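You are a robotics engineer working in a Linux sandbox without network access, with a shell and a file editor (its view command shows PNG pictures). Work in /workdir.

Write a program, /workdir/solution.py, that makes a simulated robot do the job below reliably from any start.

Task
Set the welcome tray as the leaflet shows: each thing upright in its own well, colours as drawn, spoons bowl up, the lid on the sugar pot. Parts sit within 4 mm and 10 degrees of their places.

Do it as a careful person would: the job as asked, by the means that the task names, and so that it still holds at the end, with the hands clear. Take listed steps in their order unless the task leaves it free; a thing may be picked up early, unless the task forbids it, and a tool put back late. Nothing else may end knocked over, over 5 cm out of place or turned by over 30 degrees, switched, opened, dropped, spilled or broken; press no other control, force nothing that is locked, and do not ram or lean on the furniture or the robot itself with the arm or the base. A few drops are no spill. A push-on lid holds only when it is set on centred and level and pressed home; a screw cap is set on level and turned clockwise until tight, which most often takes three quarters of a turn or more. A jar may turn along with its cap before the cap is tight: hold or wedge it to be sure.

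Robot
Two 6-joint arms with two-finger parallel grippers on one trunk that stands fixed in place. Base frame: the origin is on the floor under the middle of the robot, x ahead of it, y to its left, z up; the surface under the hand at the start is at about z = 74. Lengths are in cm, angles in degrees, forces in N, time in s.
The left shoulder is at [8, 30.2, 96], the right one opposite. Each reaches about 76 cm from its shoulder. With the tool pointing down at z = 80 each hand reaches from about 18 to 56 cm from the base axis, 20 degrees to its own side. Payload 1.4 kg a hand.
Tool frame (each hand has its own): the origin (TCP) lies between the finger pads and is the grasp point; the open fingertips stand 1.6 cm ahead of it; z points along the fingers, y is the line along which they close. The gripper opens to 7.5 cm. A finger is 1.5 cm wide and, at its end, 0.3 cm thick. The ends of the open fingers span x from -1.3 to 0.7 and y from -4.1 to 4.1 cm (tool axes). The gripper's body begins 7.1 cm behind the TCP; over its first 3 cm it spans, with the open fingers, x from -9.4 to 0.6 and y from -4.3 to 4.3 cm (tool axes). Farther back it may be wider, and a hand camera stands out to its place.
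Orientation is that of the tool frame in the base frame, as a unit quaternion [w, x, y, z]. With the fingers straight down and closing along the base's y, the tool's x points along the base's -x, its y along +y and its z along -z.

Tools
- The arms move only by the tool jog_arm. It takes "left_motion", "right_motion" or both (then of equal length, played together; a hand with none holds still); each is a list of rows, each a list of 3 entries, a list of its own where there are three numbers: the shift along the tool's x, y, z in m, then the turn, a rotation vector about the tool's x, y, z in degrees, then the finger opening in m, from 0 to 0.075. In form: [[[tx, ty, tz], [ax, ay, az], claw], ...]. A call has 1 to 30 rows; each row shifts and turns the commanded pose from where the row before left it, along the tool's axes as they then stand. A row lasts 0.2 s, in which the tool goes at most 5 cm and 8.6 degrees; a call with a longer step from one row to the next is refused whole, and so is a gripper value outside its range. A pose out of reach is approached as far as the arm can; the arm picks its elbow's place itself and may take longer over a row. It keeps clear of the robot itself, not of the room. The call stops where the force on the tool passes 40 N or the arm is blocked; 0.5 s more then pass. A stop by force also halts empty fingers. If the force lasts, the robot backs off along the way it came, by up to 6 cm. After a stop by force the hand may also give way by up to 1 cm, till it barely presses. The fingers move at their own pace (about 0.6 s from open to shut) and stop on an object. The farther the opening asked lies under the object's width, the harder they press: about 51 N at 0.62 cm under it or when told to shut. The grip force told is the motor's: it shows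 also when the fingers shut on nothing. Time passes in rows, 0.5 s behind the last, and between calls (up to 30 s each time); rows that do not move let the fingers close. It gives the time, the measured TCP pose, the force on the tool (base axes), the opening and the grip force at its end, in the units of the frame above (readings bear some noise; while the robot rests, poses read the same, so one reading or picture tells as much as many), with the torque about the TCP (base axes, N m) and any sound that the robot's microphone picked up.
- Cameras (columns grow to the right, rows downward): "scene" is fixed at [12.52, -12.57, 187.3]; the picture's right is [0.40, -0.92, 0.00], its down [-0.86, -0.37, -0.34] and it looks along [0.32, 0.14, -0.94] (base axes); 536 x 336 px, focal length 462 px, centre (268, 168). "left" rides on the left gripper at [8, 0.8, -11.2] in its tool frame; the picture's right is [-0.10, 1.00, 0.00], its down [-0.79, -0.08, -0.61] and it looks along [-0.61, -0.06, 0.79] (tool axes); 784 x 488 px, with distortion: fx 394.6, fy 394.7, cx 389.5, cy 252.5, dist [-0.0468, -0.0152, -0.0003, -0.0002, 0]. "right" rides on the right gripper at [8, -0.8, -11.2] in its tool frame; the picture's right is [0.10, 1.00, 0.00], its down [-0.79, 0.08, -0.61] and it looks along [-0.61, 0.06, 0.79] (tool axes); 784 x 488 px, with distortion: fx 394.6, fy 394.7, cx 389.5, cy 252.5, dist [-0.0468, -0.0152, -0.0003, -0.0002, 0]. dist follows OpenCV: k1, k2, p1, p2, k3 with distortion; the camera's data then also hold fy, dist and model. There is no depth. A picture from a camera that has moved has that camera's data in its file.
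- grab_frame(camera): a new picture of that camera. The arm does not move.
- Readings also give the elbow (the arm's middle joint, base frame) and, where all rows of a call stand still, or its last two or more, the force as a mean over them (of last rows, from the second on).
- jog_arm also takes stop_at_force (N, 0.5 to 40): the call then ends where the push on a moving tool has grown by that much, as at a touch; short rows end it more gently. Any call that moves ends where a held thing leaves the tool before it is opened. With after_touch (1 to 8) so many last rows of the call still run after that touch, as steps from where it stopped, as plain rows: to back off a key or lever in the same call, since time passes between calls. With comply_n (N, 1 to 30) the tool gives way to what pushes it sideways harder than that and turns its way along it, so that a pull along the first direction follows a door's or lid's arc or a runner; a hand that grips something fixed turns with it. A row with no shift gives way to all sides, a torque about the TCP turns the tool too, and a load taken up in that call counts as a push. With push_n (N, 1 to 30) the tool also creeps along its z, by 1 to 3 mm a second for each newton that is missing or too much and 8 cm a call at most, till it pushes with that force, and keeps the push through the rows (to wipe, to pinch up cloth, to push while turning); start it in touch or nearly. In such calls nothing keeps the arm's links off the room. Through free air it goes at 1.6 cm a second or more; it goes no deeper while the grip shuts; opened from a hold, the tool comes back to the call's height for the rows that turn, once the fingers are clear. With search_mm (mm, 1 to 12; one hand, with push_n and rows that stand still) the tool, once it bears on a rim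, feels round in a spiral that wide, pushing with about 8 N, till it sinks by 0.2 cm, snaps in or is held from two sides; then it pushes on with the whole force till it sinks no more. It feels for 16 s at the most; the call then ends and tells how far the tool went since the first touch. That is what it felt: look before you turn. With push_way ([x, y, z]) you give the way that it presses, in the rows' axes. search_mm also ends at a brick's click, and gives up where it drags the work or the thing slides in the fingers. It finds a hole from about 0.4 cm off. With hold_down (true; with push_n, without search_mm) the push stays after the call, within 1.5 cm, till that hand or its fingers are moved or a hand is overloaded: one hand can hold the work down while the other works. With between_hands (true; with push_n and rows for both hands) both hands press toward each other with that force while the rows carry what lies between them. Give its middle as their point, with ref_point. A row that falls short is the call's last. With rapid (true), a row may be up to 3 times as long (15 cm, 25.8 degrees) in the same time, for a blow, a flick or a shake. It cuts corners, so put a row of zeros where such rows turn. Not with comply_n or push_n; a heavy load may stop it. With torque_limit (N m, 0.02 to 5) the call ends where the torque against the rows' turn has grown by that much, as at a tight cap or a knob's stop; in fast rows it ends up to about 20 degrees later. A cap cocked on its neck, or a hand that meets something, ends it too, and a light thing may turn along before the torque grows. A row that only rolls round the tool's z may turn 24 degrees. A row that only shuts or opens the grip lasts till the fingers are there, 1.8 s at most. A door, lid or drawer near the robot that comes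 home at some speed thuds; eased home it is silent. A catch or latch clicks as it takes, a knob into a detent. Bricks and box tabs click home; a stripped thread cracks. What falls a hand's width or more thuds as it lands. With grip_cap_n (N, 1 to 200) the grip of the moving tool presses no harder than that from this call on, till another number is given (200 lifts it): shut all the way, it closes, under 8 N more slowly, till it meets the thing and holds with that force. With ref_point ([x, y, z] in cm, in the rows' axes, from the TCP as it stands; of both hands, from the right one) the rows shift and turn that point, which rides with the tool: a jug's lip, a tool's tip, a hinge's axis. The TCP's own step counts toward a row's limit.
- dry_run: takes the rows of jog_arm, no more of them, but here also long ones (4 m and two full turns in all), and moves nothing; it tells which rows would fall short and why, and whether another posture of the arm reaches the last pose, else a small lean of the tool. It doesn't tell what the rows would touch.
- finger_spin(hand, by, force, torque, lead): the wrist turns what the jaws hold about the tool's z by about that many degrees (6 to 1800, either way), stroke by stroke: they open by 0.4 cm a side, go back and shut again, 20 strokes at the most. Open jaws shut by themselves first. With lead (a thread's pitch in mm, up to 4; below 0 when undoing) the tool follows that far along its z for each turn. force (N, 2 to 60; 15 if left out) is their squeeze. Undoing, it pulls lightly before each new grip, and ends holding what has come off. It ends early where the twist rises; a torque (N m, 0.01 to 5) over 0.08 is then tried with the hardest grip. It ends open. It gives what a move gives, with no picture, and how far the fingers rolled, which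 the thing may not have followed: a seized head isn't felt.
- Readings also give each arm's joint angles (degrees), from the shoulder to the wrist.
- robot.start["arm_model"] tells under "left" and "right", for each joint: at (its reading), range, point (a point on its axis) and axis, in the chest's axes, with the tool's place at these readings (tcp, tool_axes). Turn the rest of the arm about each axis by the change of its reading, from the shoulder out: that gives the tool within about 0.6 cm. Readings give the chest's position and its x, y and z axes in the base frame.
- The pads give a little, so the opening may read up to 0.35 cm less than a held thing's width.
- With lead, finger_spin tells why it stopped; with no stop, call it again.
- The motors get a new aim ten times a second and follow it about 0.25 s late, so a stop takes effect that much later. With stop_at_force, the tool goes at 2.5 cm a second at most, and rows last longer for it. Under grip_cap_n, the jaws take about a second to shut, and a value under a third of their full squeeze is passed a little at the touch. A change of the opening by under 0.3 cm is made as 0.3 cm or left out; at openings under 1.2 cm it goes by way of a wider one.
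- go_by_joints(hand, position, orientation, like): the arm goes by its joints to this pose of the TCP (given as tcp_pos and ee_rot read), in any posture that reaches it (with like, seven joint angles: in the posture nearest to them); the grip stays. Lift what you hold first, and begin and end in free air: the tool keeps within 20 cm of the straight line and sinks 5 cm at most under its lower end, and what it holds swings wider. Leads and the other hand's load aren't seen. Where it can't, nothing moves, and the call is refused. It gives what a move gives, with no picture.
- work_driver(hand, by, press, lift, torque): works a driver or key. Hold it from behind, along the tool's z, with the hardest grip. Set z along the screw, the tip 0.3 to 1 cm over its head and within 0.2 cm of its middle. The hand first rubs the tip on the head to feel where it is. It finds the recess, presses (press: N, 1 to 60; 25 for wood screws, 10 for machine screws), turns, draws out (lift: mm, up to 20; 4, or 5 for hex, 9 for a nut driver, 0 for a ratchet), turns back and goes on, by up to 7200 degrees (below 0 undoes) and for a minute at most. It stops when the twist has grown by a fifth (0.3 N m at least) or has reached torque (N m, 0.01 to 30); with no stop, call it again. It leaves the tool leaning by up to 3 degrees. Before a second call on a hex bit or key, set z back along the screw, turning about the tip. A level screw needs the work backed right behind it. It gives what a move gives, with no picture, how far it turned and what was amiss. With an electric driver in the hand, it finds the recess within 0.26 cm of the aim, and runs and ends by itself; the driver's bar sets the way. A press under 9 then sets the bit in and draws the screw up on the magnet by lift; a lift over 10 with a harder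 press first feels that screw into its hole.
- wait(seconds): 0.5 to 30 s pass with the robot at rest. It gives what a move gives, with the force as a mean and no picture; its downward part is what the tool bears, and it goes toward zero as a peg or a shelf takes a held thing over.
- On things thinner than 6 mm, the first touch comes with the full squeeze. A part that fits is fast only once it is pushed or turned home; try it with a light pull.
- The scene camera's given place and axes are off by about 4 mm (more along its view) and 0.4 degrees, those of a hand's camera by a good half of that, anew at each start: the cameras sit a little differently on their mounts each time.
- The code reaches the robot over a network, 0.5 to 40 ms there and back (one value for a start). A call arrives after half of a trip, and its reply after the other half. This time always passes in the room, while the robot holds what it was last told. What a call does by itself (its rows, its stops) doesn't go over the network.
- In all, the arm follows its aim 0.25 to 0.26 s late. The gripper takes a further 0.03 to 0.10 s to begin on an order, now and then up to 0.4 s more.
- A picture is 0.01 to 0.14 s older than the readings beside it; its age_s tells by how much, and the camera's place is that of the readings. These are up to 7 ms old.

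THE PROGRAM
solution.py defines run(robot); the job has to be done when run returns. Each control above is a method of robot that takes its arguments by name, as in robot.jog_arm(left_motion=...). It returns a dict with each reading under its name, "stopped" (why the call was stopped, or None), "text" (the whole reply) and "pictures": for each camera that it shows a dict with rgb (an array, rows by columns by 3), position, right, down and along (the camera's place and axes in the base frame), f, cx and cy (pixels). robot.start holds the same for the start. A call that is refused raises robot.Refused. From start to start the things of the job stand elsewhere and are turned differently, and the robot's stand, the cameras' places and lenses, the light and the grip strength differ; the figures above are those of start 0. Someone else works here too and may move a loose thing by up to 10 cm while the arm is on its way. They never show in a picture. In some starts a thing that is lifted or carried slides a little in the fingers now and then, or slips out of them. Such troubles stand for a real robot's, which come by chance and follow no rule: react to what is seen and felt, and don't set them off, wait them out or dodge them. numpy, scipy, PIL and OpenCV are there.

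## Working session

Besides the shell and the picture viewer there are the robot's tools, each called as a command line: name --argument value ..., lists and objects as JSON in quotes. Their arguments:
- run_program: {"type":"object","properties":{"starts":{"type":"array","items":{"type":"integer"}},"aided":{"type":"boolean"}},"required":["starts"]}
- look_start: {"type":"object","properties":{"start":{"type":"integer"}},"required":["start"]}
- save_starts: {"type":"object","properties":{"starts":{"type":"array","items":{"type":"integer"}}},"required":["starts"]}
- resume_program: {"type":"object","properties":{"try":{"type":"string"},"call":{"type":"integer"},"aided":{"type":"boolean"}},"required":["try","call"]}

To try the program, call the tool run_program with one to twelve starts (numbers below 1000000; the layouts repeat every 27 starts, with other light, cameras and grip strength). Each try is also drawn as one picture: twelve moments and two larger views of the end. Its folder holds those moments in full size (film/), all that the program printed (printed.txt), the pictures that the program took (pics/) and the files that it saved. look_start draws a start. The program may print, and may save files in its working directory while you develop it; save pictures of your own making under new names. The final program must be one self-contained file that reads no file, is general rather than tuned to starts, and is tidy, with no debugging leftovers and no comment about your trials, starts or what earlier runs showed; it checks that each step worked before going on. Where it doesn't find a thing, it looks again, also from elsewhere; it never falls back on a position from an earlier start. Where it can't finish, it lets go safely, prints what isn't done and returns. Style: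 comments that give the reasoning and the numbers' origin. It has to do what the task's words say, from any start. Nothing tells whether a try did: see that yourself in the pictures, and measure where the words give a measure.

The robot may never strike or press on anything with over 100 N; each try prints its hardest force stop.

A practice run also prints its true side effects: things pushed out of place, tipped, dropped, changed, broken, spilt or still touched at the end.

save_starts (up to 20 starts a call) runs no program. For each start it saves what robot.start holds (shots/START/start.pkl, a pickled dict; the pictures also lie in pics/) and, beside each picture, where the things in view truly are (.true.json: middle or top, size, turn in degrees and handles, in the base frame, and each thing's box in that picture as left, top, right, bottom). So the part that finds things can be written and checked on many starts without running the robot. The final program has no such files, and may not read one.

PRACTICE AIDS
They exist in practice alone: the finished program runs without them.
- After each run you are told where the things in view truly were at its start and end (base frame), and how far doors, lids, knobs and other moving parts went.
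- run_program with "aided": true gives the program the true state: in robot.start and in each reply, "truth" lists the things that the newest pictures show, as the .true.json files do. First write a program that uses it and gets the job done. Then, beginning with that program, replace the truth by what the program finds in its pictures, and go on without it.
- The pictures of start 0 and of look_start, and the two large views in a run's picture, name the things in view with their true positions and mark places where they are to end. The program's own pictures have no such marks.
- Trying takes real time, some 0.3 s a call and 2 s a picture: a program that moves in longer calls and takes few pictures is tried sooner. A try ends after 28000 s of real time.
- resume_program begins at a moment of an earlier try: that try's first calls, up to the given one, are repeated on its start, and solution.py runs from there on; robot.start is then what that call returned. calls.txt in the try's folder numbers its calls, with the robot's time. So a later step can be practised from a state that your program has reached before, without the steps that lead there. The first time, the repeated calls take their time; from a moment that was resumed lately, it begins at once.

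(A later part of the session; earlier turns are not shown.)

```bash
cd /workdir; sed -n 1,300p src/60_job.py
```

```text
# ------------------------------------------------------------------------------------- the job

PRESS = 0.5             # how far the aim leads when setting down: about 2.5 N


class Job:
    def __init__(self, robot):
        self.robot, self.rng = robot, np.random.default_rng(0)
        self.base = shift(-48, 12)          # the middle of where the tray may stand, till it is found
        self.arms = [Arm(robot, name, self.base) for name in ("right", "left")]
        self.things = []
        self.last_seen = None               # where a thing went missing, till it has been looked for

    # ---- what is known

    @property
    def missing(self):
        names = [sort_of(step) for step in STEPS]
        for thing in self.things:
            names.remove(thing.name)
        return names

    @property
    def undone(self):
        return [step for step in STEPS if not self.placed(step)]

    def placed(self, step):
        """The thing that fulfils a step.  A cup's well is round, so its handle needs a check of its own."""
        return next((t for t in self.things if t.seat == step and (t.name != "cup" or angle_between(t.pose[:3, 0], -X) < 9)), None)

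    def at_rest(self, *without):
        return [t for t in self.things if t not in without and all(t is not arm.load for arm in self.arms)]

    def blockers(self, *without):
        platform = (block(*PLATFORM[:2], (80, PLATFORM[2])), self.base, 0.5)
        return FIXED + [platform] + [b for thing in self.at_rest(*without) for b in thing.blockers()]

    def room(self, *without, blind=False):
        """What the hands must keep clear of.  `blind` allows for the tallest thing at any spot."""
        prisms = [prism(*PLATFORM[:2], PLATFORM[2] + 1.5, self.base), prism(*MAT, MAT_Z), prism(*TRAY, TRAY_Z),
                  prism(*RACK, RACK_Z), prism(*CLOTHS)]
        prisms += [p for thing in self.at_rest(*without) for p in thing.prisms()]
        return Obstacles(prisms + [prism(*TABLE, 87.0)] * blind)

    def lose(self, thing):
        self.things.remove(thing)
        self.last_seen = thing.centre

    # ---- travelling

    def go(self, arm, joints, room):
        path = route(arm, arm.joints, joints, room, arm.balls())
        if path is None or not arm.allows(path):
            return False
        arm.follow(path)
        return True

    def park(self, arm):
        """Off to the arm's own side, out of the other's way and of the pictures."""
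        if not arm.parked:
            for column in ([50, 27, 27, 80, 0, 0], [60, 32, 30, 70, 0, 0]):
                if self.go(arm, from_column(column) * (SIDE[arm.name], 1, 1, 1, 1, 1), self.room(blind=bool(self.missing))):
                    arm.parked = True
                    return
            raise Trouble(f"the {arm.name} arm finds no way to its side")

    def make_way(self, arm):
        self.park(self.arms[1 - self.arms.index(arm)])

    # ---- looking

    def outlooks(self, arm, points):
        """Postures high over everything, their cameras' places, and how well each shows each point."""
        column = self.rng.uniform([-85, 14, 14, 55, -40, -112], [35, 51, 36, 120, 40, 112], (6000, 6))
        joints = from_column(column * (SIDE[arm.name], 1, 1, 1, 1, 1))
        joints = joints[arm.slack(joints) > 3]
        joints = joints[self.room(blind=True).clearance(arm.pose_at(joints), hand_balls(FULLY_OPEN)[::3]) > 1.9][:1200]
        cameras = arm.pose_at(joints) @ arm.mount
        rays = points - cameras[:, None, :3, 3]
        free = arm.lens.free_mask(arm.mount, FULLY_OPEN, margin=22)
        quality = lookup(free, arm.lens.project(rays @ cameras[:, :3, :3])).astype(float)
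        # Far and flat views count for less, and those over the platform's edge for nothing.
        quality *= np.minimum(36 / np.linalg.norm(rays, axis=-1), 1) ** 2 * np.clip((62 - angle_between(rays, -Z)) / 22, 0, 1)
        crossing = apply(inv(self.base), points + rays / rays[..., 2:] * (PLATFORM[2] - points[:, 2:]))
        return joints, cameras[:, :3, 3], quality * (crossing[..., 0] > PLATFORM[0][1] + 1)

    def look_from(self, arm, joints, merit):
        """Looks from the posture of most merit that can be reached; gives its number and the view."""
        arm.opening = FULLY_OPEN
        for k in np.argsort(-merit)[:40]:
            if self.go(arm, joints[k], self.room(blind=True)):
                return k, arm.look(self.blockers())
        raise Trouble(f"the {arm.name} arm finds no way to look")

    def calibrate(self, arm):
        """Views of the whole tray from very different postures bring out the joints' errors."""
        joints, _, quality = self.outlooks(arm, grid(np.arange(-10.0, 11, 2.5), np.arange(-17.5, 18, 2.5), [TRAY_Z]))
        shows, views = quality.mean(1), []
        apart = np.full(len(joints), 150.0)
        while arm.calibration.sightings < 4:
            if len(views) == 12:
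                raise Trouble(f"the {arm.name} camera does not make out the tray")
            k, view = self.look_from(arm, joints, shows ** 2 * apart)
            apart = np.minimum(apart, np.linalg.norm((joints - joints[k]) * (1, 1, 1, 1, 1.5, 0.5), axis=1))
            views.append(view)
        return views

    def cover(self, arm, points, need, most):
        """Looks till each point has been seen as often as `need` says, which it counts down."""
        joints, eyes, quality = self.outlooks(arm, points)
        views = []
        while len(views) < most:
            gain = np.minimum(quality, need).sum(1)
            if gain.max() < 0.012 * len(points):
                break
            self.make_way(arm)
            k, view = self.look_from(arm, joints, gain / (1 + abs(joints - arm.joints).max(1) / 400))
            need -= np.minimum(quality[k], need)
            quality *= np.clip(np.linalg.norm(eyes - eyes[k], axis=1) / 12, 0, 1)[:, None]
            views.append(view)
        return views

    def watch(self, centre, radius, most):
        """Views of a round part of the table from several sides; the nearer arm takes the first ones."""
        points = grid(*[np.arange(low, high, 2.5) for low, high in TABLE], [TRAY_Z])
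        distance = np.linalg.norm(points[:, :2] - centre[:2], axis=1)
        points = points[distance < distance.min() + radius]
        need, views = np.full(len(points), 2.5), []
        for arm in sorted(self.arms, key=lambda a: np.linalg.norm(a.calibration.foot[:2, 3] - centre[:2])):
            if need.mean() > 0.6:
                views += self.cover(arm, points, need, most)
        return views

    def locate_tray(self):
        """Finds the tray in the scene camera's picture; if need be with the arms out of the way."""
        picture = self.robot.start["pictures"]["scene"]
        for _ in range(3):
            base = find_tray(picture)
            if base is not None:
                self.base = base
                for arm in self.arms:
                    arm.calibration = Calibration(base @ arm.foot_in_base)
                return
            for arm in self.arms:
                self.park(arm)
            picture = self.robot.grab_frame(camera="scene")["pictures"]["scene"]
        raise Trouble("the tray is not in sight")

    def survey(self):
        """Calibrates both arms and finds all the things."""
        points = grid(*[np.arange(low, high, 3) for low, high in TABLE], [TRAY_Z])
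        points = points[~inside(points, TRAY, -1) & (points[:, 0] < MAT[0][1] + 1)]
        views = []
        for arm in self.arms:
            self.make_way(arm)
            own = points[points[:, 1] * SIDE[arm.name] > -3]
            new = self.calibrate(arm) + self.cover(arm, own, np.full(len(own), 2.0), 9)
            arm.find_fingers(new)
            for view in new:
                arm.realign(view, self.blockers())
            views += new
        self.things = [Thing(sort_of(slot), SEATS[slot][0], slot) for slot in SLOTS]
        for thing in self.at_rest():
            self.confirm(thing, views)
        self.things += find_things(self.missing, views, self.things, self.rng)
        if self.missing:
            self.search()

    def search(self):
        """Looks for the missing things: round the spot where one went missing, then everywhere."""
        areas = [(self.last_seen, 15, 4)] * (self.last_seen is not None) + [(np.zeros(2), 100, 9)]
        views = []
        for area in areas:
            views += self.watch(*area)
            for thing in self.at_rest():
                if not thing.seat:
                    self.confirm(thing, views)
            self.things += find_things(self.missing, views, self.things, self.rng)
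            self.last_seen = None
            if not self.missing:
                return

    def confirm(self, thing, views):
        """Measures a thing anew.  True if it is there, False if it is gone, None if the views can't tell."""
        others = [b for other in self.at_rest(thing) if np.linalg.norm(other.centre - thing.centre) < 25 for b in other.blockers()]
        views = best_views([view.without(others) for view in views], thing.centre, 0.7 * thing.kind.size, 4)
        if not views:
            return None
        seen = examine(thing.name, thing.pose, views, self.blockers(thing), 0.7)
        # Glossy things mirror their surroundings, so a good outline is enough; a fair one needs the colours too.
        if seen.share + max(seen.colour, seen.colour / 4) > 0.6 and seen.share > 0.3:
            thing.pose, thing.seat = seen.pose, seen.seat
            return True
        if seen.share + seen.colour < (0.1 if thing.seat else 0.35) and seen.shown > 0.3 * thing.kind.size ** 2:
            self.lose(thing)
            return False
        return None

    def review(self, thing, views):
        """Whether a thing is seen where the hand is going; raises Trouble if it or a neighbour is gone."""
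        near = [other for other in self.at_rest(thing) if not other.seat and np.linalg.norm(other.centre - thing.centre) < 12]
        found = {other: self.confirm(other, views) for other in [thing] + near}
        for other, there in found.items():
            if there is False:
                raise Trouble(f"the {other.name} is not where it was")
        return found[thing]

    def view_load(self, arm):
        """A view in which the fingers are not masked out, and all that may hide the thing between them."""
        view = arm.look(self.blockers()).without([])
        view.free = view.lens.free_mask(arm.mount)
        return view, self.blockers() + [(Solid(corners), arm.tool, 0.08) for corners in finger_pieces(arm.width)]

    def check_load(self, arm, anew=True):
        """Looks, and measures how the thing lies between the fingers; gives whether it has slid.

        Unless it is to be measured `anew`, the last measurement stands, bar a slide.
        """
        thing, before = arm.load, arm.hold
        view, blockers = self.view_load(arm)
        tool = arm.tool
        # The pads fix the thing across them; it may slide down between them and swivel about their axis.
        axes, slide = np.kron(np.eye(2), tool[:3, :3]), np.r_[0.3 * way_up(tool), 0, 0, 0]
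        doubt = axes @ spread(0.05, (1.0, 3, 1.0)) @ axes.T + np.outer(slide, slide)

        def fit(hold, doubt):
            carry = lever(apply(tool @ hold, thing.kind.middle) - apply(tool, PAD))
            pose, _, share = fit_outline(thing.kind, tool @ hold, carry @ doubt @ carry.T, [view], blockers, 0.5)
            return share, inv(tool) @ pose

        thing.share, hold = fit(arm.taken, doubt) if anew else fit(arm.hold, doubt / 50)
        if thing.share < 0.8:
            x, z, swivel = grid(np.arange(-1.5, 1.6, 0.5), np.arange(-1.5, 1.6, 0.5), np.arange(-42, 43, 7)).T
            holds = shift(PAD[0] + x, 0, PAD[2] + z) @ turn(Y, swivel) @ shift(*-PAD) @ arm.taken
            likeliest = holds[np.argsort(-support(thing.kind, tool @ holds, [view], 200)[0])[:4]]
            share, slid = max((fit(start, doubt + axes @ spread((0.3, 0, 0.3), (0, 5, 0)) @ axes.T) for start in [arm.hold, *likeliest]),
                              key=lambda result: result[0])
            if share > max(thing.share + 0.15, 0.5):
                thing.share, hold, arm.taken = share, slid, slid
        if thing.share > 0.3:
            arm.hold = hold
        thing.pose = tool @ arm.hold
        change = between(before, arm.hold)
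        return np.linalg.norm(change[:3]) > 0.6 or np.linalg.norm(change[3:]) > 5

    # ---- handling

    def plans(self, step, tried):
        """Plans for a step, the cheapest first; after them plans that clear a neighbour out of the way."""
        goal = SEATS[step][0].copy()
        if step == "lid":
            goal[:2, 3] = (goal[:2, 3] + self.placed("pot").pose[:2, 3]) / 2
        things = [t for t in self.things if t.name == sort_of(step) and not (t.seat in STEPS and t.seat != step)]
        in_the_well = [t for t in self.at_rest(self.placed("pot")) if np.linalg.norm(t.centre[:2] - goal[:2, 3]) < 3 and t.seat in (None, step)]
        if any(t in things for t in in_the_well):
            things = [t for t in things if t in in_the_well]
        elif in_the_well:
            yield self.clearing(in_the_well[0], in_the_well[0], tried)
        yield from sorted((Plan(t, [goal], step, self.arms, self.room(t), tried) for t in things), key=lambda plan: plan.cost)
        for thing in things:
            near = sorted((t for t in self.at_rest(thing) if t.kind.stands and np.linalg.norm(t.centre - thing.centre) < 14),
                          key=lambda t: np.linalg.norm(t.centre - thing.centre) + 6 * bool(t.seat))[:5]
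            for group in [[other] for other in near] + [near]:
                if np.isfinite(Plan(thing, [goal], step, self.arms, self.room(thing, *group), tried).cost):
                    yield from (self.clearing(other, thing, tried) for other in group)

    def clearing(self, other, thing, tried):
        """A plan that stands another thing well away from one that it hinders."""
        spots = [pose for pose in resting_places(other, self.room()) if pose[2, 2] > 0.9 and np.linalg.norm(pose[:3, 3] - thing.centre) > 13]
        return Plan(other, spots[:40], None, self.arms, self.room(other), tried)

    def first_move(self, plan):
        """The rows of the plan's best first move whose ends the arm is really allowed to reach, if any."""
        for _ in range(25):
            if not np.isfinite(plan.cost):
                break
            take, leave = plan.first_move()
            arm = self.arms[take["arm"]]
            self.make_way(arm)
            for row in (take, leave):
                over = arm.raised(row["joints"], 6)
                path = route(arm, arm.joints, over, plan.room, hand_balls(plan.grips["span"][take["grip"]] + TAKE))
                if path is None or not arm.allows(np.vstack([path, np.linspace(over, row["joints"], 4)])):
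                    plan.forbid(row)
                    break
            else:
                return take, leave
        return None

    def widest(self, tool, thing, least):
        """An opening for the fingers round a thing: up to 1 cm more than the least, where there is room."""
        openings = np.minimum(least + np.array([0, 0.35, 0.7, 1.0]), FULLY_OPEN)
        gaps = self.room(thing).clearance(np.array([tool] * 4), hand_balls(openings))
        return openings[gaps >= np.minimum((openings - least) / 2 + 0.4, gaps[0])].max()

    def approach(self, arm, thing, pose, grip):
        """Brings the open hand over a thing, measuring it on the way; gives the tool's pose for the grip."""
        tool, before = pose @ grip["tool"], thing.pose
```

```bash
cd /workdir; sed -n 301,600p src/60_job.py
```

```text
        arm.opening = self.widest(tool, thing, grip["span"] + TAKE)
        clear = headroom(tool, thing, 0.9)
        # The first look is from above the tallest thing, in case one has been moved here.
        views = []
        for height in (max(MAT_Z + 9 - tool[2, 3], clear) + 3, clear):
            if not self.go(arm, arm.raised(arm.solve(tool), height), self.room()):
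                raise Trouble(f"no way to the {thing.name}")
            views.append(arm.look(self.blockers()))
            # The card is seen edge-on from here; its slot tells more than the picture.
            if thing.name == "card" and thing.seat:
                continue
            seen = self.review(thing, views)
            tool = thing.pose @ inv(before) @ pose @ grip["tool"]
            gap = self.room(thing).clearance(tool[None], hand_balls(grip["span"] + TAKE))[0]
            if arm.slack(arm.solve(tool)) < 0 or gap < 0.02 or np.linalg.norm(between(before, thing.pose)[3:]) > 15:
                raise Trouble(f"the {thing.name} needs another grip")
            if not (seen or thing.seat or thing.doubted or height > clear):
                thing.doubted = True
                self.confirm(thing, self.watch(thing.centre, 6, 3))
                raise Trouble(f"the {thing.name} had to be looked at from elsewhere")
        return tool

    def pick(self, arm, thing, tool, grip):
        """Grips a thing and lifts it off."""
        up, clear = way_up(tool), headroom(tool, thing, 0.6)
        arm.opening = self.widest(tool, thing, grip["span"] + TAKE)
        for height in (clear, min(clear - 0.3, 0.8), 0):
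            arm.glide(shift(*height * up) @ tool)
        if np.linalg.norm(between(tool, arm.tool)[:3]) > 0.12:
            arm.glide(tool)
        if np.linalg.norm(between(tool, arm.tool)[:3]) > 0.4:
            self.lose(thing)
            raise Trouble(f"the fingers met something at the {thing.name}")
        slant = 1.2 * np.tan(np.arcsin(abs(tool[2, 1]))) * (thing.name == "card")
        if thing.name == "card":
            # On so thin a thing a capped grip begins with the full squeeze, unless it is in touch already.
            arm.open(grip["width"] + slant, rows=6)
        arm.shut({"card": PINCH, "spoon": 2 * SQUEEZE}.get(thing.name, SQUEEZE))
        # The pads give by up to 0.35 cm.
        if not grip["width"] - 0.6 < arm.width < grip["width"] + 1.5 * slant + 0.35:
            self.lose(thing)
            raise Trouble(f"the fingers shut at {arm.width:.1f} cm on the {thing.name}")
        # The fingers have centred the thing and squared it with their pads.
        planned = inv(grip["tool"])
        arm.taken = arm.hold = nudge(planned, between(planned, inv(arm.tool) @ tool @ planned) * (1, 0, 1, 0, 1, 0))
        arm.load, arm.gripped, thing.seat, thing.doubted = thing, grip["width"], None, False
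        arm.glide(shift(z=3) @ arm.tool, touching=True)
        if thing.name == "card":
            arm.shut(2 * SQUEEZE)
        self.check_load(arm)

    def set_down(self, arm, target, depth):
        """Lowers the held thing to a pose that lies `depth` below a rim.

        True if it got there, False if it doesn't go in, None if it has slid in the fingers.
        """
        def off():
            return (arm.tool @ arm.hold)[:3, 3] - target[:3, 3]

        def bring(height, touching=False):
            arm.glide(shift(*aside + height * Z) @ target @ inv(arm.hold), 0.6, touching)

        def sink():
            """Goes down till the thing stalls, most gently at the rim and the floor; true if at the floor."""
            for _ in range(8):
                height = off()[2]
                bring(height - PRESS * (1 if min(height, abs(height - depth)) < 0.5 else 2), touching=True)
                if off()[2] > height - 0.15:
                    break
            return off()[2] < (depth / 2 if depth else 0.9)

        # One camera is least sure along its line of sight, so later attempts vary that way.
        sight = unit(((arm.tool @ arm.mount)[:3, 3] - target[:3, 3]) * (1, 1, 0))
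        for attempt, along in enumerate((0, 0, 0.15, -0.15, 0.3, -0.3)):
            aside = along * sight
            if self.check_load(arm):
                return None
            bring(depth + 1)
            if depth:
                bring(depth + 0.5)
                if self.check_load(arm, anew=False):
                    return None
                bring(depth + 0.25)
            bring(depth - PRESS, touching=True)
            if not depth or off()[2] < depth - 0.3:
                if sink():
                    return True
            if depth:
                arm.stir(0.15 + 0.03 * attempt)
                if sink():
                    return True
            bring(depth + 2.2, touching=True)
        return False

    def slot_in(self, arm, seat, tilt):
        """Brings the card into a slot, where the tool has that tilt in the end; answers as set_down does.

        The card leans with the tool, and one corner of its foot is the lowest.  That corner is
        wiped across the slot till it catches.  In a light grip the card then comes upright as the
        hand goes on; it is slid to the slot's end and levelled.
        """
        home, depth = SEATS[seat]
        side = SIDE[arm.name]
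        corner = shift(0, 4.5 * side)

        def bring(across, along, height, upright=0.0, dip=4.0, touching=True):
            """Leaning by three quarters of the tilt, the card needs no more reach than upright."""
            pose = askew(seat, tilt * (3 + upright) / 4, tilt * 3 / 4 * (1 - upright))
            dipped = home @ corner @ turn(X, -side * dip) @ inv(home @ corner)
            arm.glide(shift(across, along * side, height) @ dipped @ pose @ inv(arm.hold), 0.5, touching)

        def off():
            return (arm.tool @ arm.hold @ corner)[:3, 3] - (home @ corner)[:3, 3]

        for attempt in range(5):
            bring(-0.35, -0.4, depth + 1.5, touching=False)
            if self.check_load(arm):
                return None
            bring(-0.35, -0.4, depth + 0.6, touching=False)
            self.check_load(arm, anew=False)
            bring(-0.35, -0.4, depth - PRESS)
            bring(0.2, -0.4, depth - PRESS - 0.1)
            bring(0.7, -0.4, depth - PRESS - 0.1)
            if off()[0] < 0.4:
                bring(0.2, -0.4, depth - PRESS - 0.1)
                arm.shut(PINCH)
                for upright, height in ((0.35, 0.2), (0.7, 0.1), (1, 0.0)):
                    bring(0, -0.4, height, upright)
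                bring(0, 0.4, 0.1, 1)
                bring(0, 0.1, -0.2, 1, dip=0)
                bring(0, 0, -PRESS, 1, dip=0)
                view, blockers = self.view_load(arm)
                pose, _, share = fit_outline(arm.load.kind, home, spread((0.5, 0.2, 0.4), (1, 6, 1)), [view], blockers, 0.8)
                if share > 0.5 and np.linalg.norm(pose[:3, 3] - home[:3, 3]) < 0.35:
                    arm.hold = inv(arm.tool) @ pose
                    return True
            arm.glide(shift(z=depth + 2) @ arm.tool, touching=True)
            arm.shut(2 * SQUEEZE)
        return False

    def release(self, arm, least):
        """Opens the fingers and takes them up off the thing."""
        thing = arm.load
        thing.pose = arm.tool @ arm.hold
        arm.relax()
        arm.open(self.widest(arm.tool, thing, least))
        arm.load = None
        tool = arm.tool
        clear = headroom(tool, thing, 1.5)
        arm.glide(shift(*min(clear, 3) * way_up(tool)) @ tool)
        arm.rise(max(clear - 3, 0) + 2)

    def deliver(self, arm, plan, opening):
        """Sets the held thing down at the best place that takes it."""
        thing, failed = arm.load, set()
        for _ in range(10):
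            try:
                targets = [t for t in plan.targets(arm, opening, self.room()) if t[2] not in failed]
                for target, joints, place in targets[:30]:
                    seat = plan.seats.get(place)
                    depth = SEATS[seat][1] if seat else 0
                    if self.go(arm, arm.raised(joints, depth + 2), self.room()):
                        break
                else:
                    failed.update(t[2] for t in targets[:30])
                    continue
                if thing.name == "card" and seat:
                    arrived = self.slot_in(arm, seat, angle_between(target[:3, 2], Z))
                else:
                    arrived = self.set_down(arm, target, depth)
            except Trouble as trouble:
                if not arm.gripped:
                    raise
                print(trouble)
                arm.rise(3)
                arrived = False
            if arrived:
                thing.seat = seat
                self.release(arm, opening)
                # From here the card is seen edge-on.
                self.confirm(thing, self.watch(thing.centre, 4, 2) if thing.name == "card" else [arm.look(self.blockers())])
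                return
            if arrived is False:
                print(f"the {thing.name} does not go down there")
                failed.add(place)
        raise Trouble(f"no way to set the {thing.name} down")

    def recover(self):
        """Brings the hands up and empty; what they still hold is first lowered till it rests on something."""
        for arm in self.arms:
            if arm.parked:
                continue
            try:
                for _ in range(30 if arm.load and arm.gripped else 0):
                    height = arm.tool[2, 3]
                    arm.glide(shift(z=-1) @ arm.tool, touching=True)
                    if arm.tool[2, 3] > height - 0.3:
                        break
            except Trouble as trouble:
                print(trouble)
            if arm.load:
                arm.load.pose = arm.tool @ arm.hold
                self.lose(arm.load)
                arm.load = None
            if arm.opening == 0:
                arm.open(arm.width + 1.2)
            arm.rise(max(90 - arm.tool[2, 3], 0.5))

    def advance(self, step, tried):
        """Makes one move toward a step; False if there is none to be made."""
        for plan in self.plans(step, tried):
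            rows = self.first_move(plan)
            if rows:
                arm, grip = self.arms[rows[0]["arm"]], plan.grips[rows[0]["grip"]]
                try:
                    tool = self.approach(arm, plan.thing, plan.poses[rows[0]["pose"]], grip)
                finally:
                    tried.append(rows[0])
                tried.append(rows[1])
                self.pick(arm, plan.thing, tool, grip)
                self.deliver(arm, plan, grip["span"] + RELEASE)
                return True
        return False

    def fulfil(self, step):
        """Works on a step till it is done, for twelve moves at most."""
        tried, searches = [], 0
        for _ in range(12):
            try:
                if self.last_seen is not None:
                    self.search()
                if self.placed(step):
                    return
                if not self.advance(step, tried):
                    print(f"{step}: nothing found that can be moved there")
                    if searches == 2:
                        return
                    searches += 1
                    # What seems out of reach may be mismeasured or mistaken.
                    for thing in [t for t in self.things if t.name == sort_of(step) and not t.seat]:
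                        self.lose(thing)
                    self.search()
            except Trouble as trouble:
                print(f"{step}: {trouble}")
                self.recover()

    def work(self):
        self.locate_tray()
        self.survey()
        for _ in range(3):
            for step in STEPS:
                if step != "lid" or self.placed("pot"):
                    self.fulfil(step)
            views = self.watch(np.zeros(2), 17, 4)
            for thing in self.at_rest():
                self.confirm(thing, views)
            if not self.undone:
                return


def headroom(tool, thing, gap):
    """How far the tool has to rise for its fingertips to clear a thing's top by a gap."""
    return apply(thing.pose, thing.kind.hull.corners)[:, 2].max() + gap - apply(tool, FINGER[0, 0] * Z)[2]


def run(robot):
    job = Job(robot)
    for part in (job.work, job.recover, *(functools.partial(job.park, arm) for arm in job.arms)):
        try:
            part()
        except (Trouble, robot.Refused) as trouble:
            print(trouble)
    print("Not done: " + ", ".join(job.undone) if job.undone else "The tray is set.")
```

```bash
cd /workdir; cat src/55_plan.py src/25_kinds.py
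```

```text
# ------------------------------------------------------------------------------------ planning

# The tool's angle from a thing's axis; when it is positive, the camera's side is the lower one.
# Only -35 and 55 to 62 clear the table both while a thing lies and once it stands.
LEANS = (-150, -120, -90, -60, -35, -28, -15, 0, 12, 24, 36, 46, 55, 62, 75, 90, 120, 150)
GRIP = [("tool", float, (4, 4)), ("width", float), ("span", float), ("cost", float)]
PAD = np.array([-0.2, 0, 0.6])   # the middle of the part of the pads that grips
TAKE, RELEASE = 1.0, 0.6         # by how much the fingers have to open beyond a thing's width, at least
CARD_PINCH = 9.9                 # the fingertips pinch the top 1.2 cm of the card, about this height
SLANT = 0.6                      # the sine of the steepest line along which the fingers may close


def grips(headings, width, heights, leans=LEANS, asides=(0,), depths=(PAD[2],), span=None, cost=0.0):
    """Tool poses in a thing's frame; of each list of places the first is the best.

    The pads hold the thing `width` apart, at the tool's z `depths`; on the way they pass its `span`.
    """
    return np.array([(shift(z=height) @ turn(Z, heading) @ shift(aside) @ turn(Y, 180 - lean) @ shift(-PAD[0], 0, -depth),
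                      width, span or width, cost + 0.6 * i + 0.5 * abs(aside) + k)
                     for heading, lean, aside, (i, height), (k, depth)
                     in itertools.product(headings, leans, asides, enumerate(heights), enumerate(depths))], GRIP)


def carton_grips(depth, width, heights):
    return np.r_[grips([0], width, heights, depths=(0.6, 1.1)),
                 grips([90], depth, heights, asides=(0, width / 4, -width / 4))]


GRIPS = {
    **{name: carton_grips(2.2, 4.6, (4.6, 5.4, 3.4)) for name in KINDS if "tea" in name},
    "shortbread": carton_grips(1.6, 3.0, (5.6, 6.5, 4.0)),
    "milk": np.r_[grips([0], 4.2, (4.9, 4.0)), grips([0], 2.85, [8.55], cost=3)],
    "card": grips([90, 270], 0.2, [CARD_PINCH + 0.4], span=1.0),
    **{name: grips([0], 4.0, (3.3, 3.8, 2.5)) for name in KINDS if "jam" in name},
    "pot": grips([0], 5.2, (3.0, 3.4)),
    "lid": grips([0], 1.3, [2.3], depths=[1.05]),
    "spoon": grips([0, 180], 2.1, [9.0]),
    **{name: grips([0], 3.4, (2.7, 2.2, 1.7), depths=(0.6, 1.1), span=3.6) for name in KINDS if "capsule" in name},
    "cup": grips(np.arange(0, 360, 15), 5.7, (4.4, 3.4)),
}


def way_up(tools, up=Z):
    """The steepest direction in which the fingers can leave a thing."""
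    closing = tools[..., :3, 1]
    return unit(up - closing * (closing @ up)[..., None])


@functools.lru_cache(maxsize=None)
def usable_grips(name, up):
    """Which grips the open hand can take from above, if `up` is that direction in the thing's frame."""
    kind, tools, up = KINDS[name], GRIPS[name]["tool"], unit(np.array(up))
    usable = (tools[:, :3, 2] @ up < -0.2) & (abs(tools[:, :3, 1] @ up) < SLANT)
    balls = hand_balls(GRIPS[name]["span"][usable] + TAKE)
    centres, way = apply(tools[usable], balls[..., :3]), way_up(tools[usable], up)
    depth = np.full(centres.shape[:2], -np.inf)
    for height in (0, 0.7, 1.5, 2.5, 4, 6, 8):
        points = centres + height * way[:, None]
        near = np.linalg.norm(points - kind.middle, axis=-1) < kind.size + balls[..., 3] + 0.3
        for solid in kind.solids:
            depth[near] = np.maximum(depth[near], solid.depth(points[near]))
    usable[usable] = (depth + balls[..., 3]).max(1, initial=-1) < -0.15
    return usable


def equivalents(kind, poses):
    """The poses spun about the thing's own axis in all ways that look the same."""
    return (poses[..., None, :, :] @ turn(Z, np.linspace(0, 360, kind.symmetry or 24, endpoint=False))).reshape(-1, 4, 4)


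def askew(seat, tilt, lean=0.0):
    """The pose that the card would have in line with fingers of that tilt, while it has that lean in its slot.

    The card is held by its faces, and with the tool upright the slots are often out of reach.
    So the tool tilts away from the robot, and the card stands askew between lightly shut fingers.
    """
    return SEATS[seat][0] @ turn(Y, -lean) @ shift(z=CARD_PINCH) @ turn(Y, lean - tilt) @ shift(z=-CARD_PINCH)


def on_free_spots(kind, attitudes, room):
    """The attitudes set down on the freest spots of the mat."""
    points = grid(*[np.arange(low + 2.5, high - 2.4, 1.0) for low, high in MAT], [85.0])
    walls = Obstacles([(*p[:6], 100) for p in room.prisms if p[6] > MAT_Z])
    merit = walls.distance(points) - 0.002 * abs(points[:, 1]) + 0.002 * points[:, 0]
    places = []
    for _ in range(20 if attitudes else 0):
        spot = points[merit.argmax()]
        merit[np.linalg.norm(points - spot, axis=1) < 6] = -np.inf
        poses = lowered(kind, shift(*spot) @ np.array(attitudes) @ shift(*-kind.middle))
        plans = apply(poses, kind.bumpers) * (1, 1, 0) + (0, 0, 85)
        places += list(poses[(walls.distance(plans).min(1) > 0.9) & inside(plans, MAT, -0.5).all(1)])
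    return places


def headings(pose):
    """A pose's attitude, turned about the vertical in steps of 30 degrees."""
    return list(turn(Z, np.arange(0, 360, 30)) @ shift(*-pose[:3, 3]) @ pose)


def resting_places(thing, room):
    """Where a thing may wait for another grip: upright if it can stand, and lying if it lies."""
    kind = thing.kind
    attitudes = headings(np.eye(4))[:12 // (kind.symmetry or 12) * kind.stands]
    if thing.pose[2, 2] < 0.7:
        attitudes += headings(levelled(kind, thing.pose)[0] if thing.pose[2, 2] > -0.7 else kind.rests[1])
    return on_free_spots(kind, attitudes, room)


def rate(arm, tools, openings, room, fussy, margin=1.0):
    """Joint angles and costs of tool poses; `fussy` weighs the lean, which spoils the camera's view.

    A pose needs 1.5 degrees to the joints' stops and 1.7 mm of room, times the `margin`.
    """
    joints = arm.solve(tools)
    slack = arm.slack(joints)
    i = np.nonzero(slack > 1.5 * margin)[0]
    slack[i] = np.minimum(slack[i], arm.slack(arm.solve(shift(z=3) @ tools[i])) + 2)
    i = np.nonzero(slack > 1.5 * margin)[0]
    cost = np.full(len(tools), np.inf)
    for part in np.array_split(i, 1 + len(i) // 3000):
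        gap = np.minimum(room.clearance(tools[part], hand_balls(openings[part])), 1.5)
        lean = np.degrees(np.arctan2(-tools[part, 2, 0], -tools[part, 2, 2]))
        awkward = fussy[part] * (np.maximum(abs(lean - 10) - 15, 0) / 12) ** 2 + 8 * tools[part, 2, 1] ** 2
        cost[part] = np.where(gap > 0.17 * margin, 1.2 / np.maximum(gap, 0.1) - 0.8 + 12 / (slack[part] + 1) + awkward, np.inf)
    return joints, cost


class Plan:
    """The cheapest chain of moves that brings a thing to one of its goals.

    A place is a set of equivalent poses: where the thing is, its goal, or a resting place.  The
    table lists which arm can hold it at which pose with which grip; a move joins two rows that
    share arm and grip.
    """
    START, GOAL = 0, 1
    MOVE = 10.0                   # the cost of one more move, against that of tight or awkward ones
    ROW = [("arm", int), ("pose", int), ("grip", int), ("joints", float, 6), ("cost", float)]

    def __init__(self, thing, goals, seat, arms, room, tried):
        """The `goals` are poses, in that `seat` if any; rows like those already `tried` cost more."""
        self.thing, self.arms, self.room, self.tried, self.grips = thing, arms, room, tried, GRIPS[thing.name]
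        self.seats = {self.START: thing.seat, self.GOAL: seat}
        places = [[(thing.pose, 0.0)], [(pose, 0.0) for pose in goals]] + [[(pose, 0.0)] for pose in resting_places(thing, room)]
        for k, name in self.seats.items():
            if name and thing.name == "card":
                places[k] = [(askew(name, tilt), tilt / 5) for tilt in range(9 * k, 37, 3)]
        entries = [(same, k, price) for k, place in enumerate(places) for pose, price in place
                   for same in equivalents(thing.kind, pose)]
        self.poses, self.place, self.price = (np.array(column) for column in zip(*entries))
        self.fussy = np.where(self.place == self.GOAL, 1.0, 0.6)
        self.table = self.rows(self.place <= self.GOAL)
        self.searched = False
        self.solve()

    def rows(self, which):
        usable = np.zeros((len(self.poses), len(self.grips)), bool)
        for k in np.nonzero(which)[0]:
            usable[k] = usable_grips(self.thing.name, tuple((self.poses[k, 2, :3] * 25).round() + 0.0))
        pose, grip = np.nonzero(usable)
        tools = self.poses[pose] @ self.grips["tool"][grip]
        openings = self.grips["span"][grip] + np.where(self.place[pose] == self.GOAL, RELEASE, TAKE)
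        tables = []
        for k, arm in enumerate(self.arms):
            joints, cost = rate(arm, tools, openings, self.room, self.fussy[pose])
            table = np.zeros(len(pose), self.ROW)
            table["arm"], table["pose"], table["grip"] = k, pose, grip
            table["joints"], table["cost"] = joints, cost + self.price[pose]
            tables.append(table[np.isfinite(cost)])
        table = np.concatenate(tables)
        for row in self.tried:
            table["cost"][self.like(table, row)] += 6
        return table

    @staticmethod
    def like(table, row):
        return (table["arm"] == row["arm"]) & (abs(table["joints"] - row["joints"]).max(1, initial=0) < 8)

    def solve(self):
        """Finds the cost to go from each place; resting places count only if there's no easy direct move."""
        t = self.table
        place = self.place[t["pose"]]
        self.to_go = np.full(self.place.max() + 1, np.inf)
        self.to_go[self.GOAL] = 0
        for _ in range(5):
            self.arrive = np.where(place == self.START, np.inf, t["cost"] + self.to_go[place])
            finish = np.full((len(self.arms), len(self.grips)), np.inf)
            np.minimum.at(finish, (t["arm"], t["grip"]), self.arrive)
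            self.leave = self.MOVE + t["cost"] + self.grips["cost"][t["grip"]] + finish[t["arm"], t["grip"]]
            np.minimum.at(self.to_go, place, self.leave)
        self.cost = self.to_go[self.START]
        if self.cost > 2 * self.MOVE + 2 and not self.searched:
            self.searched = True
            self.table = np.r_[t, self.rows(self.place > self.GOAL)]
            self.solve()

    def first_move(self):
        """The table's rows for taking the thing and for setting it down."""
        t = self.table
        take = t[np.where(self.place[t["pose"]] == self.START, self.leave, np.inf).argmin()]
        return take, t[np.where((t["arm"] == take["arm"]) & (t["grip"] == take["grip"]), self.arrive, np.inf).argmin()]

    def forbid(self, row):
        """Strikes out a row that proved impossible, and all with nearly the same posture."""
        self.table = self.table[~self.like(self.table, row)]
        self.solve()

    def targets(self, arm, opening, room):
        """Where to set the thing down as it really lies in the hand: pose, joint angles and place, best first."""
        # Setting it down anywhere, or back where it was, or however it hangs, is better than letting it fall.
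        anyhow = on_free_spots(self.thing.kind, headings(arm.tool @ arm.hold), room)
        poses, place = np.array([*self.poses, *anyhow]), np.r_[self.place, np.full(len(anyhow), -1)]
        price = np.r_[self.price + np.minimum(self.to_go, 100)[self.place] + 100 * (self.place == self.START), np.full(len(anyhow), 1000)]
        tools = poses @ inv(arm.hold)
        joints, cost = rate(arm, tools, np.full(len(tools), opening), room, np.r_[self.fussy, np.zeros(len(anyhow))], 0.1)
        cost += price
        cost[(tools[:, 2, 2] > -0.1) | (abs(tools[:, 2, 1]) > SLANT)] = np.inf
        return [(poses[k], joints[k], place[k]) for k in np.argsort(cost)[:np.isfinite(cost).sum()]]


# --------------------------------------------------------------------------- the sorts of things

class Kind:
    """The shape and colours of one sort of thing.  Its origin is under its middle, x is its front."""

    def __init__(self, solids, marks=(), rests=(), symmetry=0, rims=()):
        """`marks` are (colour, test of points) pairs, `rests` the ways to lie beside standing upright.

        `symmetry` is how often it looks the same in a full turn about its z; 0 stands for round.
        `rims` are the radii of circles that show on its top.
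        """
        self.solids, self.rests, self.symmetry = solids, [np.eye(4), *rests], symmetry
        self.hull = Solid(np.vstack([s.corners for s in solids]))
        self.height = self.hull.corners[:, 2].max()
        self.middle = np.array([0, 0, self.height / 2])
        self.stands = np.ptp(self.hull.corners[:, 0]) > 1          # a flatter thing falls over
        self.size = np.linalg.norm(self.hull.corners - self.middle, axis=1).max()
        self.outlined = solids + [lathe([(r, self.height + 0.03), (r, self.height + 0.04)], solids[0].colour) for r in rims]

        # Points on the surface, from a sequence that spreads any number of the first ones evenly.
        faces = np.vstack([s.corners[s.hull.simplices] for s in solids])
        owner = np.concatenate([np.full(len(s.hull.simplices), k) for k, s in enumerate(solids)])
        normals = np.vstack([s.hull.equations[:, :3] for s in solids])
        order = np.lexsort((np.arctan2(normals[:, 1], normals[:, 0]).round(2), normals[:, 2].round(1), owner))
        faces, owner, normals = faces[order], owner[order], normals[order]
        sides = faces[:, 1:] - faces[:, :1]
        area = np.cumsum(np.linalg.norm(np.cross(sides[:, 0], sides[:, 1]), axis=1)) / 2
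        draws = (0.5 + np.arange(SKIN)[:, None] * np.array([0.618034, 0.414214, 0.732051])) % 1
        k, uv = np.searchsorted(area, draws[:, 0] * area[-1]), draws[:, 1:]
        uv = np.where(uv.sum(1, keepdims=True) > 1, 1 - uv, uv)
        self.points = faces[k, 0] + (uv[..., None] * sides[k]).sum(1)
        self.areas = normals[k] * area[-1] / SKIN
        self.colours = np.array([COLOURS.index(s.colour) for s in solids])[owner[k]]
        for colour, test in marks:
            self.colours[test(*self.points.T)] = COLOURS.index(colour)
        self.bare = np.ones((len(SIGHTS), SKIN), bool)        # from which sides no other solid hides a point
        for (j, solid), (row, sight) in itertools.product(enumerate(solids * (len(solids) > 1)), zip(self.bare, SIGHTS)):
            row[owner[k] != j] &= ~solid.hides(np.eye(4), 100 * sight, self.points[owner[k] != j], 0.01)
        corners = self.hull.corners[self.hull.hull.vertices]
        self.bumpers = np.vstack([corners[::1 if len(corners) < 30 else 2], self.points[:120]])


SKIN = 1200
SIGHTS = np.array([turn(Z, 137.5 * k)[:3, :3] @ (np.sqrt(1 - z * z), 0, z) for k, z in enumerate(np.linspace(-1, 1, 200))])
ON_FACE, ON_SIDE, ON_HEAD = turn(Y, 90), turn(X, 90), turn(X, 180)


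def carton(depth, width, height, colour, dot_z, dot_radius):
    """The white dot on both faces tells the top from the bottom."""
    dot = ("white", lambda x, y, z: np.hypot(y, z - dot_z) < dot_radius)
    return Kind([block((-depth / 2, depth / 2), (-width / 2, width / 2), (0, height), colour)], [dot],
                [ON_FACE, ON_SIDE, ON_HEAD], 2)


def jar(colour):
    return Kind([lathe([(1.8, 0), (1.97, 0.2), (1.97, 3.3), (1.8, 3.5)], colour + " jam"),
                 lathe([(2.0, 3.5), (2.0, 4.3), (1.9, 4.4)], colour)], rests=[ON_FACE, ON_HEAD])


def capsule(colour):
    return Kind([lathe([(1.25, 0), (1.42, 0.17), (1.55, 2.88)], colour), lathe([(1.8, 2.88), (1.8, 3.0)], colour)],
                rests=[turn(Y, 84), ON_HEAD])


def oval(half_x, half_y, low, high, colour):
    a, b = np.radians(grid(np.arange(0, 360, 30), np.arange(-90, 91, 22.5))).T
    return Solid(np.c_[half_x * np.cos(b) * np.cos(a), half_y * np.cos(b) * np.sin(a),
                       (low + high + (high - low) * np.sin(b)) / 2], colour)


def slab(corners, thickness, colour):
    """A plate with these (x, z) corners."""
    return Solid([(x, side * thickness / 2, z) for x, z in corners for side in (1, -1)], colour)


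HANDLE = Kind([slab(corners, 0.55, "white") for corners in (
    [(2.85, 4.3), (2.85, 4.85), (4.4, 4.85), (4.4, 4.3)], [(4.4, 1.8), (4.4, 4.85), (4.95, 4.3), (4.95, 2.35)],
    [(2.85, 1.8), (2.85, 2.35), (4.4, 2.35), (4.4, 1.8)])])
KINDS = {
    **{colour + " tea": carton(2.2, 4.6, 6.4, colour, 4.95, 0.85) for colour in ("blue", "green", "yellow")},
    "shortbread": carton(1.6, 3.0, 7.6, "red", 6.35, 0.58),
    "milk": Kind([lathe([(1.9, 0), (2.1, 0.25), (2.1, 5.9), (1.8, 6.9), (1.3, 7.6)], "white"),
                  lathe([(1.42, 8.05), (1.42, 9.1), (1.35, 9.2)], "sky")], rests=[ON_FACE]),
    "card": Kind([block((-0.1, 0.1), (-4.5, 4.5), (0, 10.5), "paper")], rests=[ON_FACE], symmetry=1),
    **{colour + " jam": jar(colour) for colour in ("red", "orange", "purple")},
    "pot": Kind([lathe([(2.4, 0), (2.6, 0.2), (2.6, 3.9), (2.5, 4.0)], "celadon")],
                [("sugar", lambda x, y, z: (z > 3.9) & (np.hypot(x, y) < 2.2))], [ON_FACE], rims=(2.2,)),
    "lid": Kind([lathe([(2.05, 0), (2.05, 0.7)], "celadon"), lathe([(2.6, 0.7), (2.6, 1.0), (0.7, 1.45)], "celadon"),
                 lathe([(0.65, 1.45), (0.65, 2.55), (0.5, 2.7)], "celadon")], rests=[turn(Y, 140)]),
    "spoon": Kind([block((-0.1, 0.1), (-0.4, 0.4), (0, 7.6), "steel"), oval(0.25, 1.1, 7.3, 10.7, "steel")],
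                  rests=[ON_FACE], symmetry=1),
    **{colour + " capsule": capsule(colour) for colour in ("gold", "teal")},
    "cup": Kind([lathe([(2.65, 0), (2.85, 0.25), (2.85, 5.7), (2.8, 5.8)], "white"), *HANDLE.solids],
                rests=[turn(X, 90) @ turn(Z, a) for a in (-35, 90, 215)] + [ON_HEAD], symmetry=1, rims=(2.62,)),
}
```

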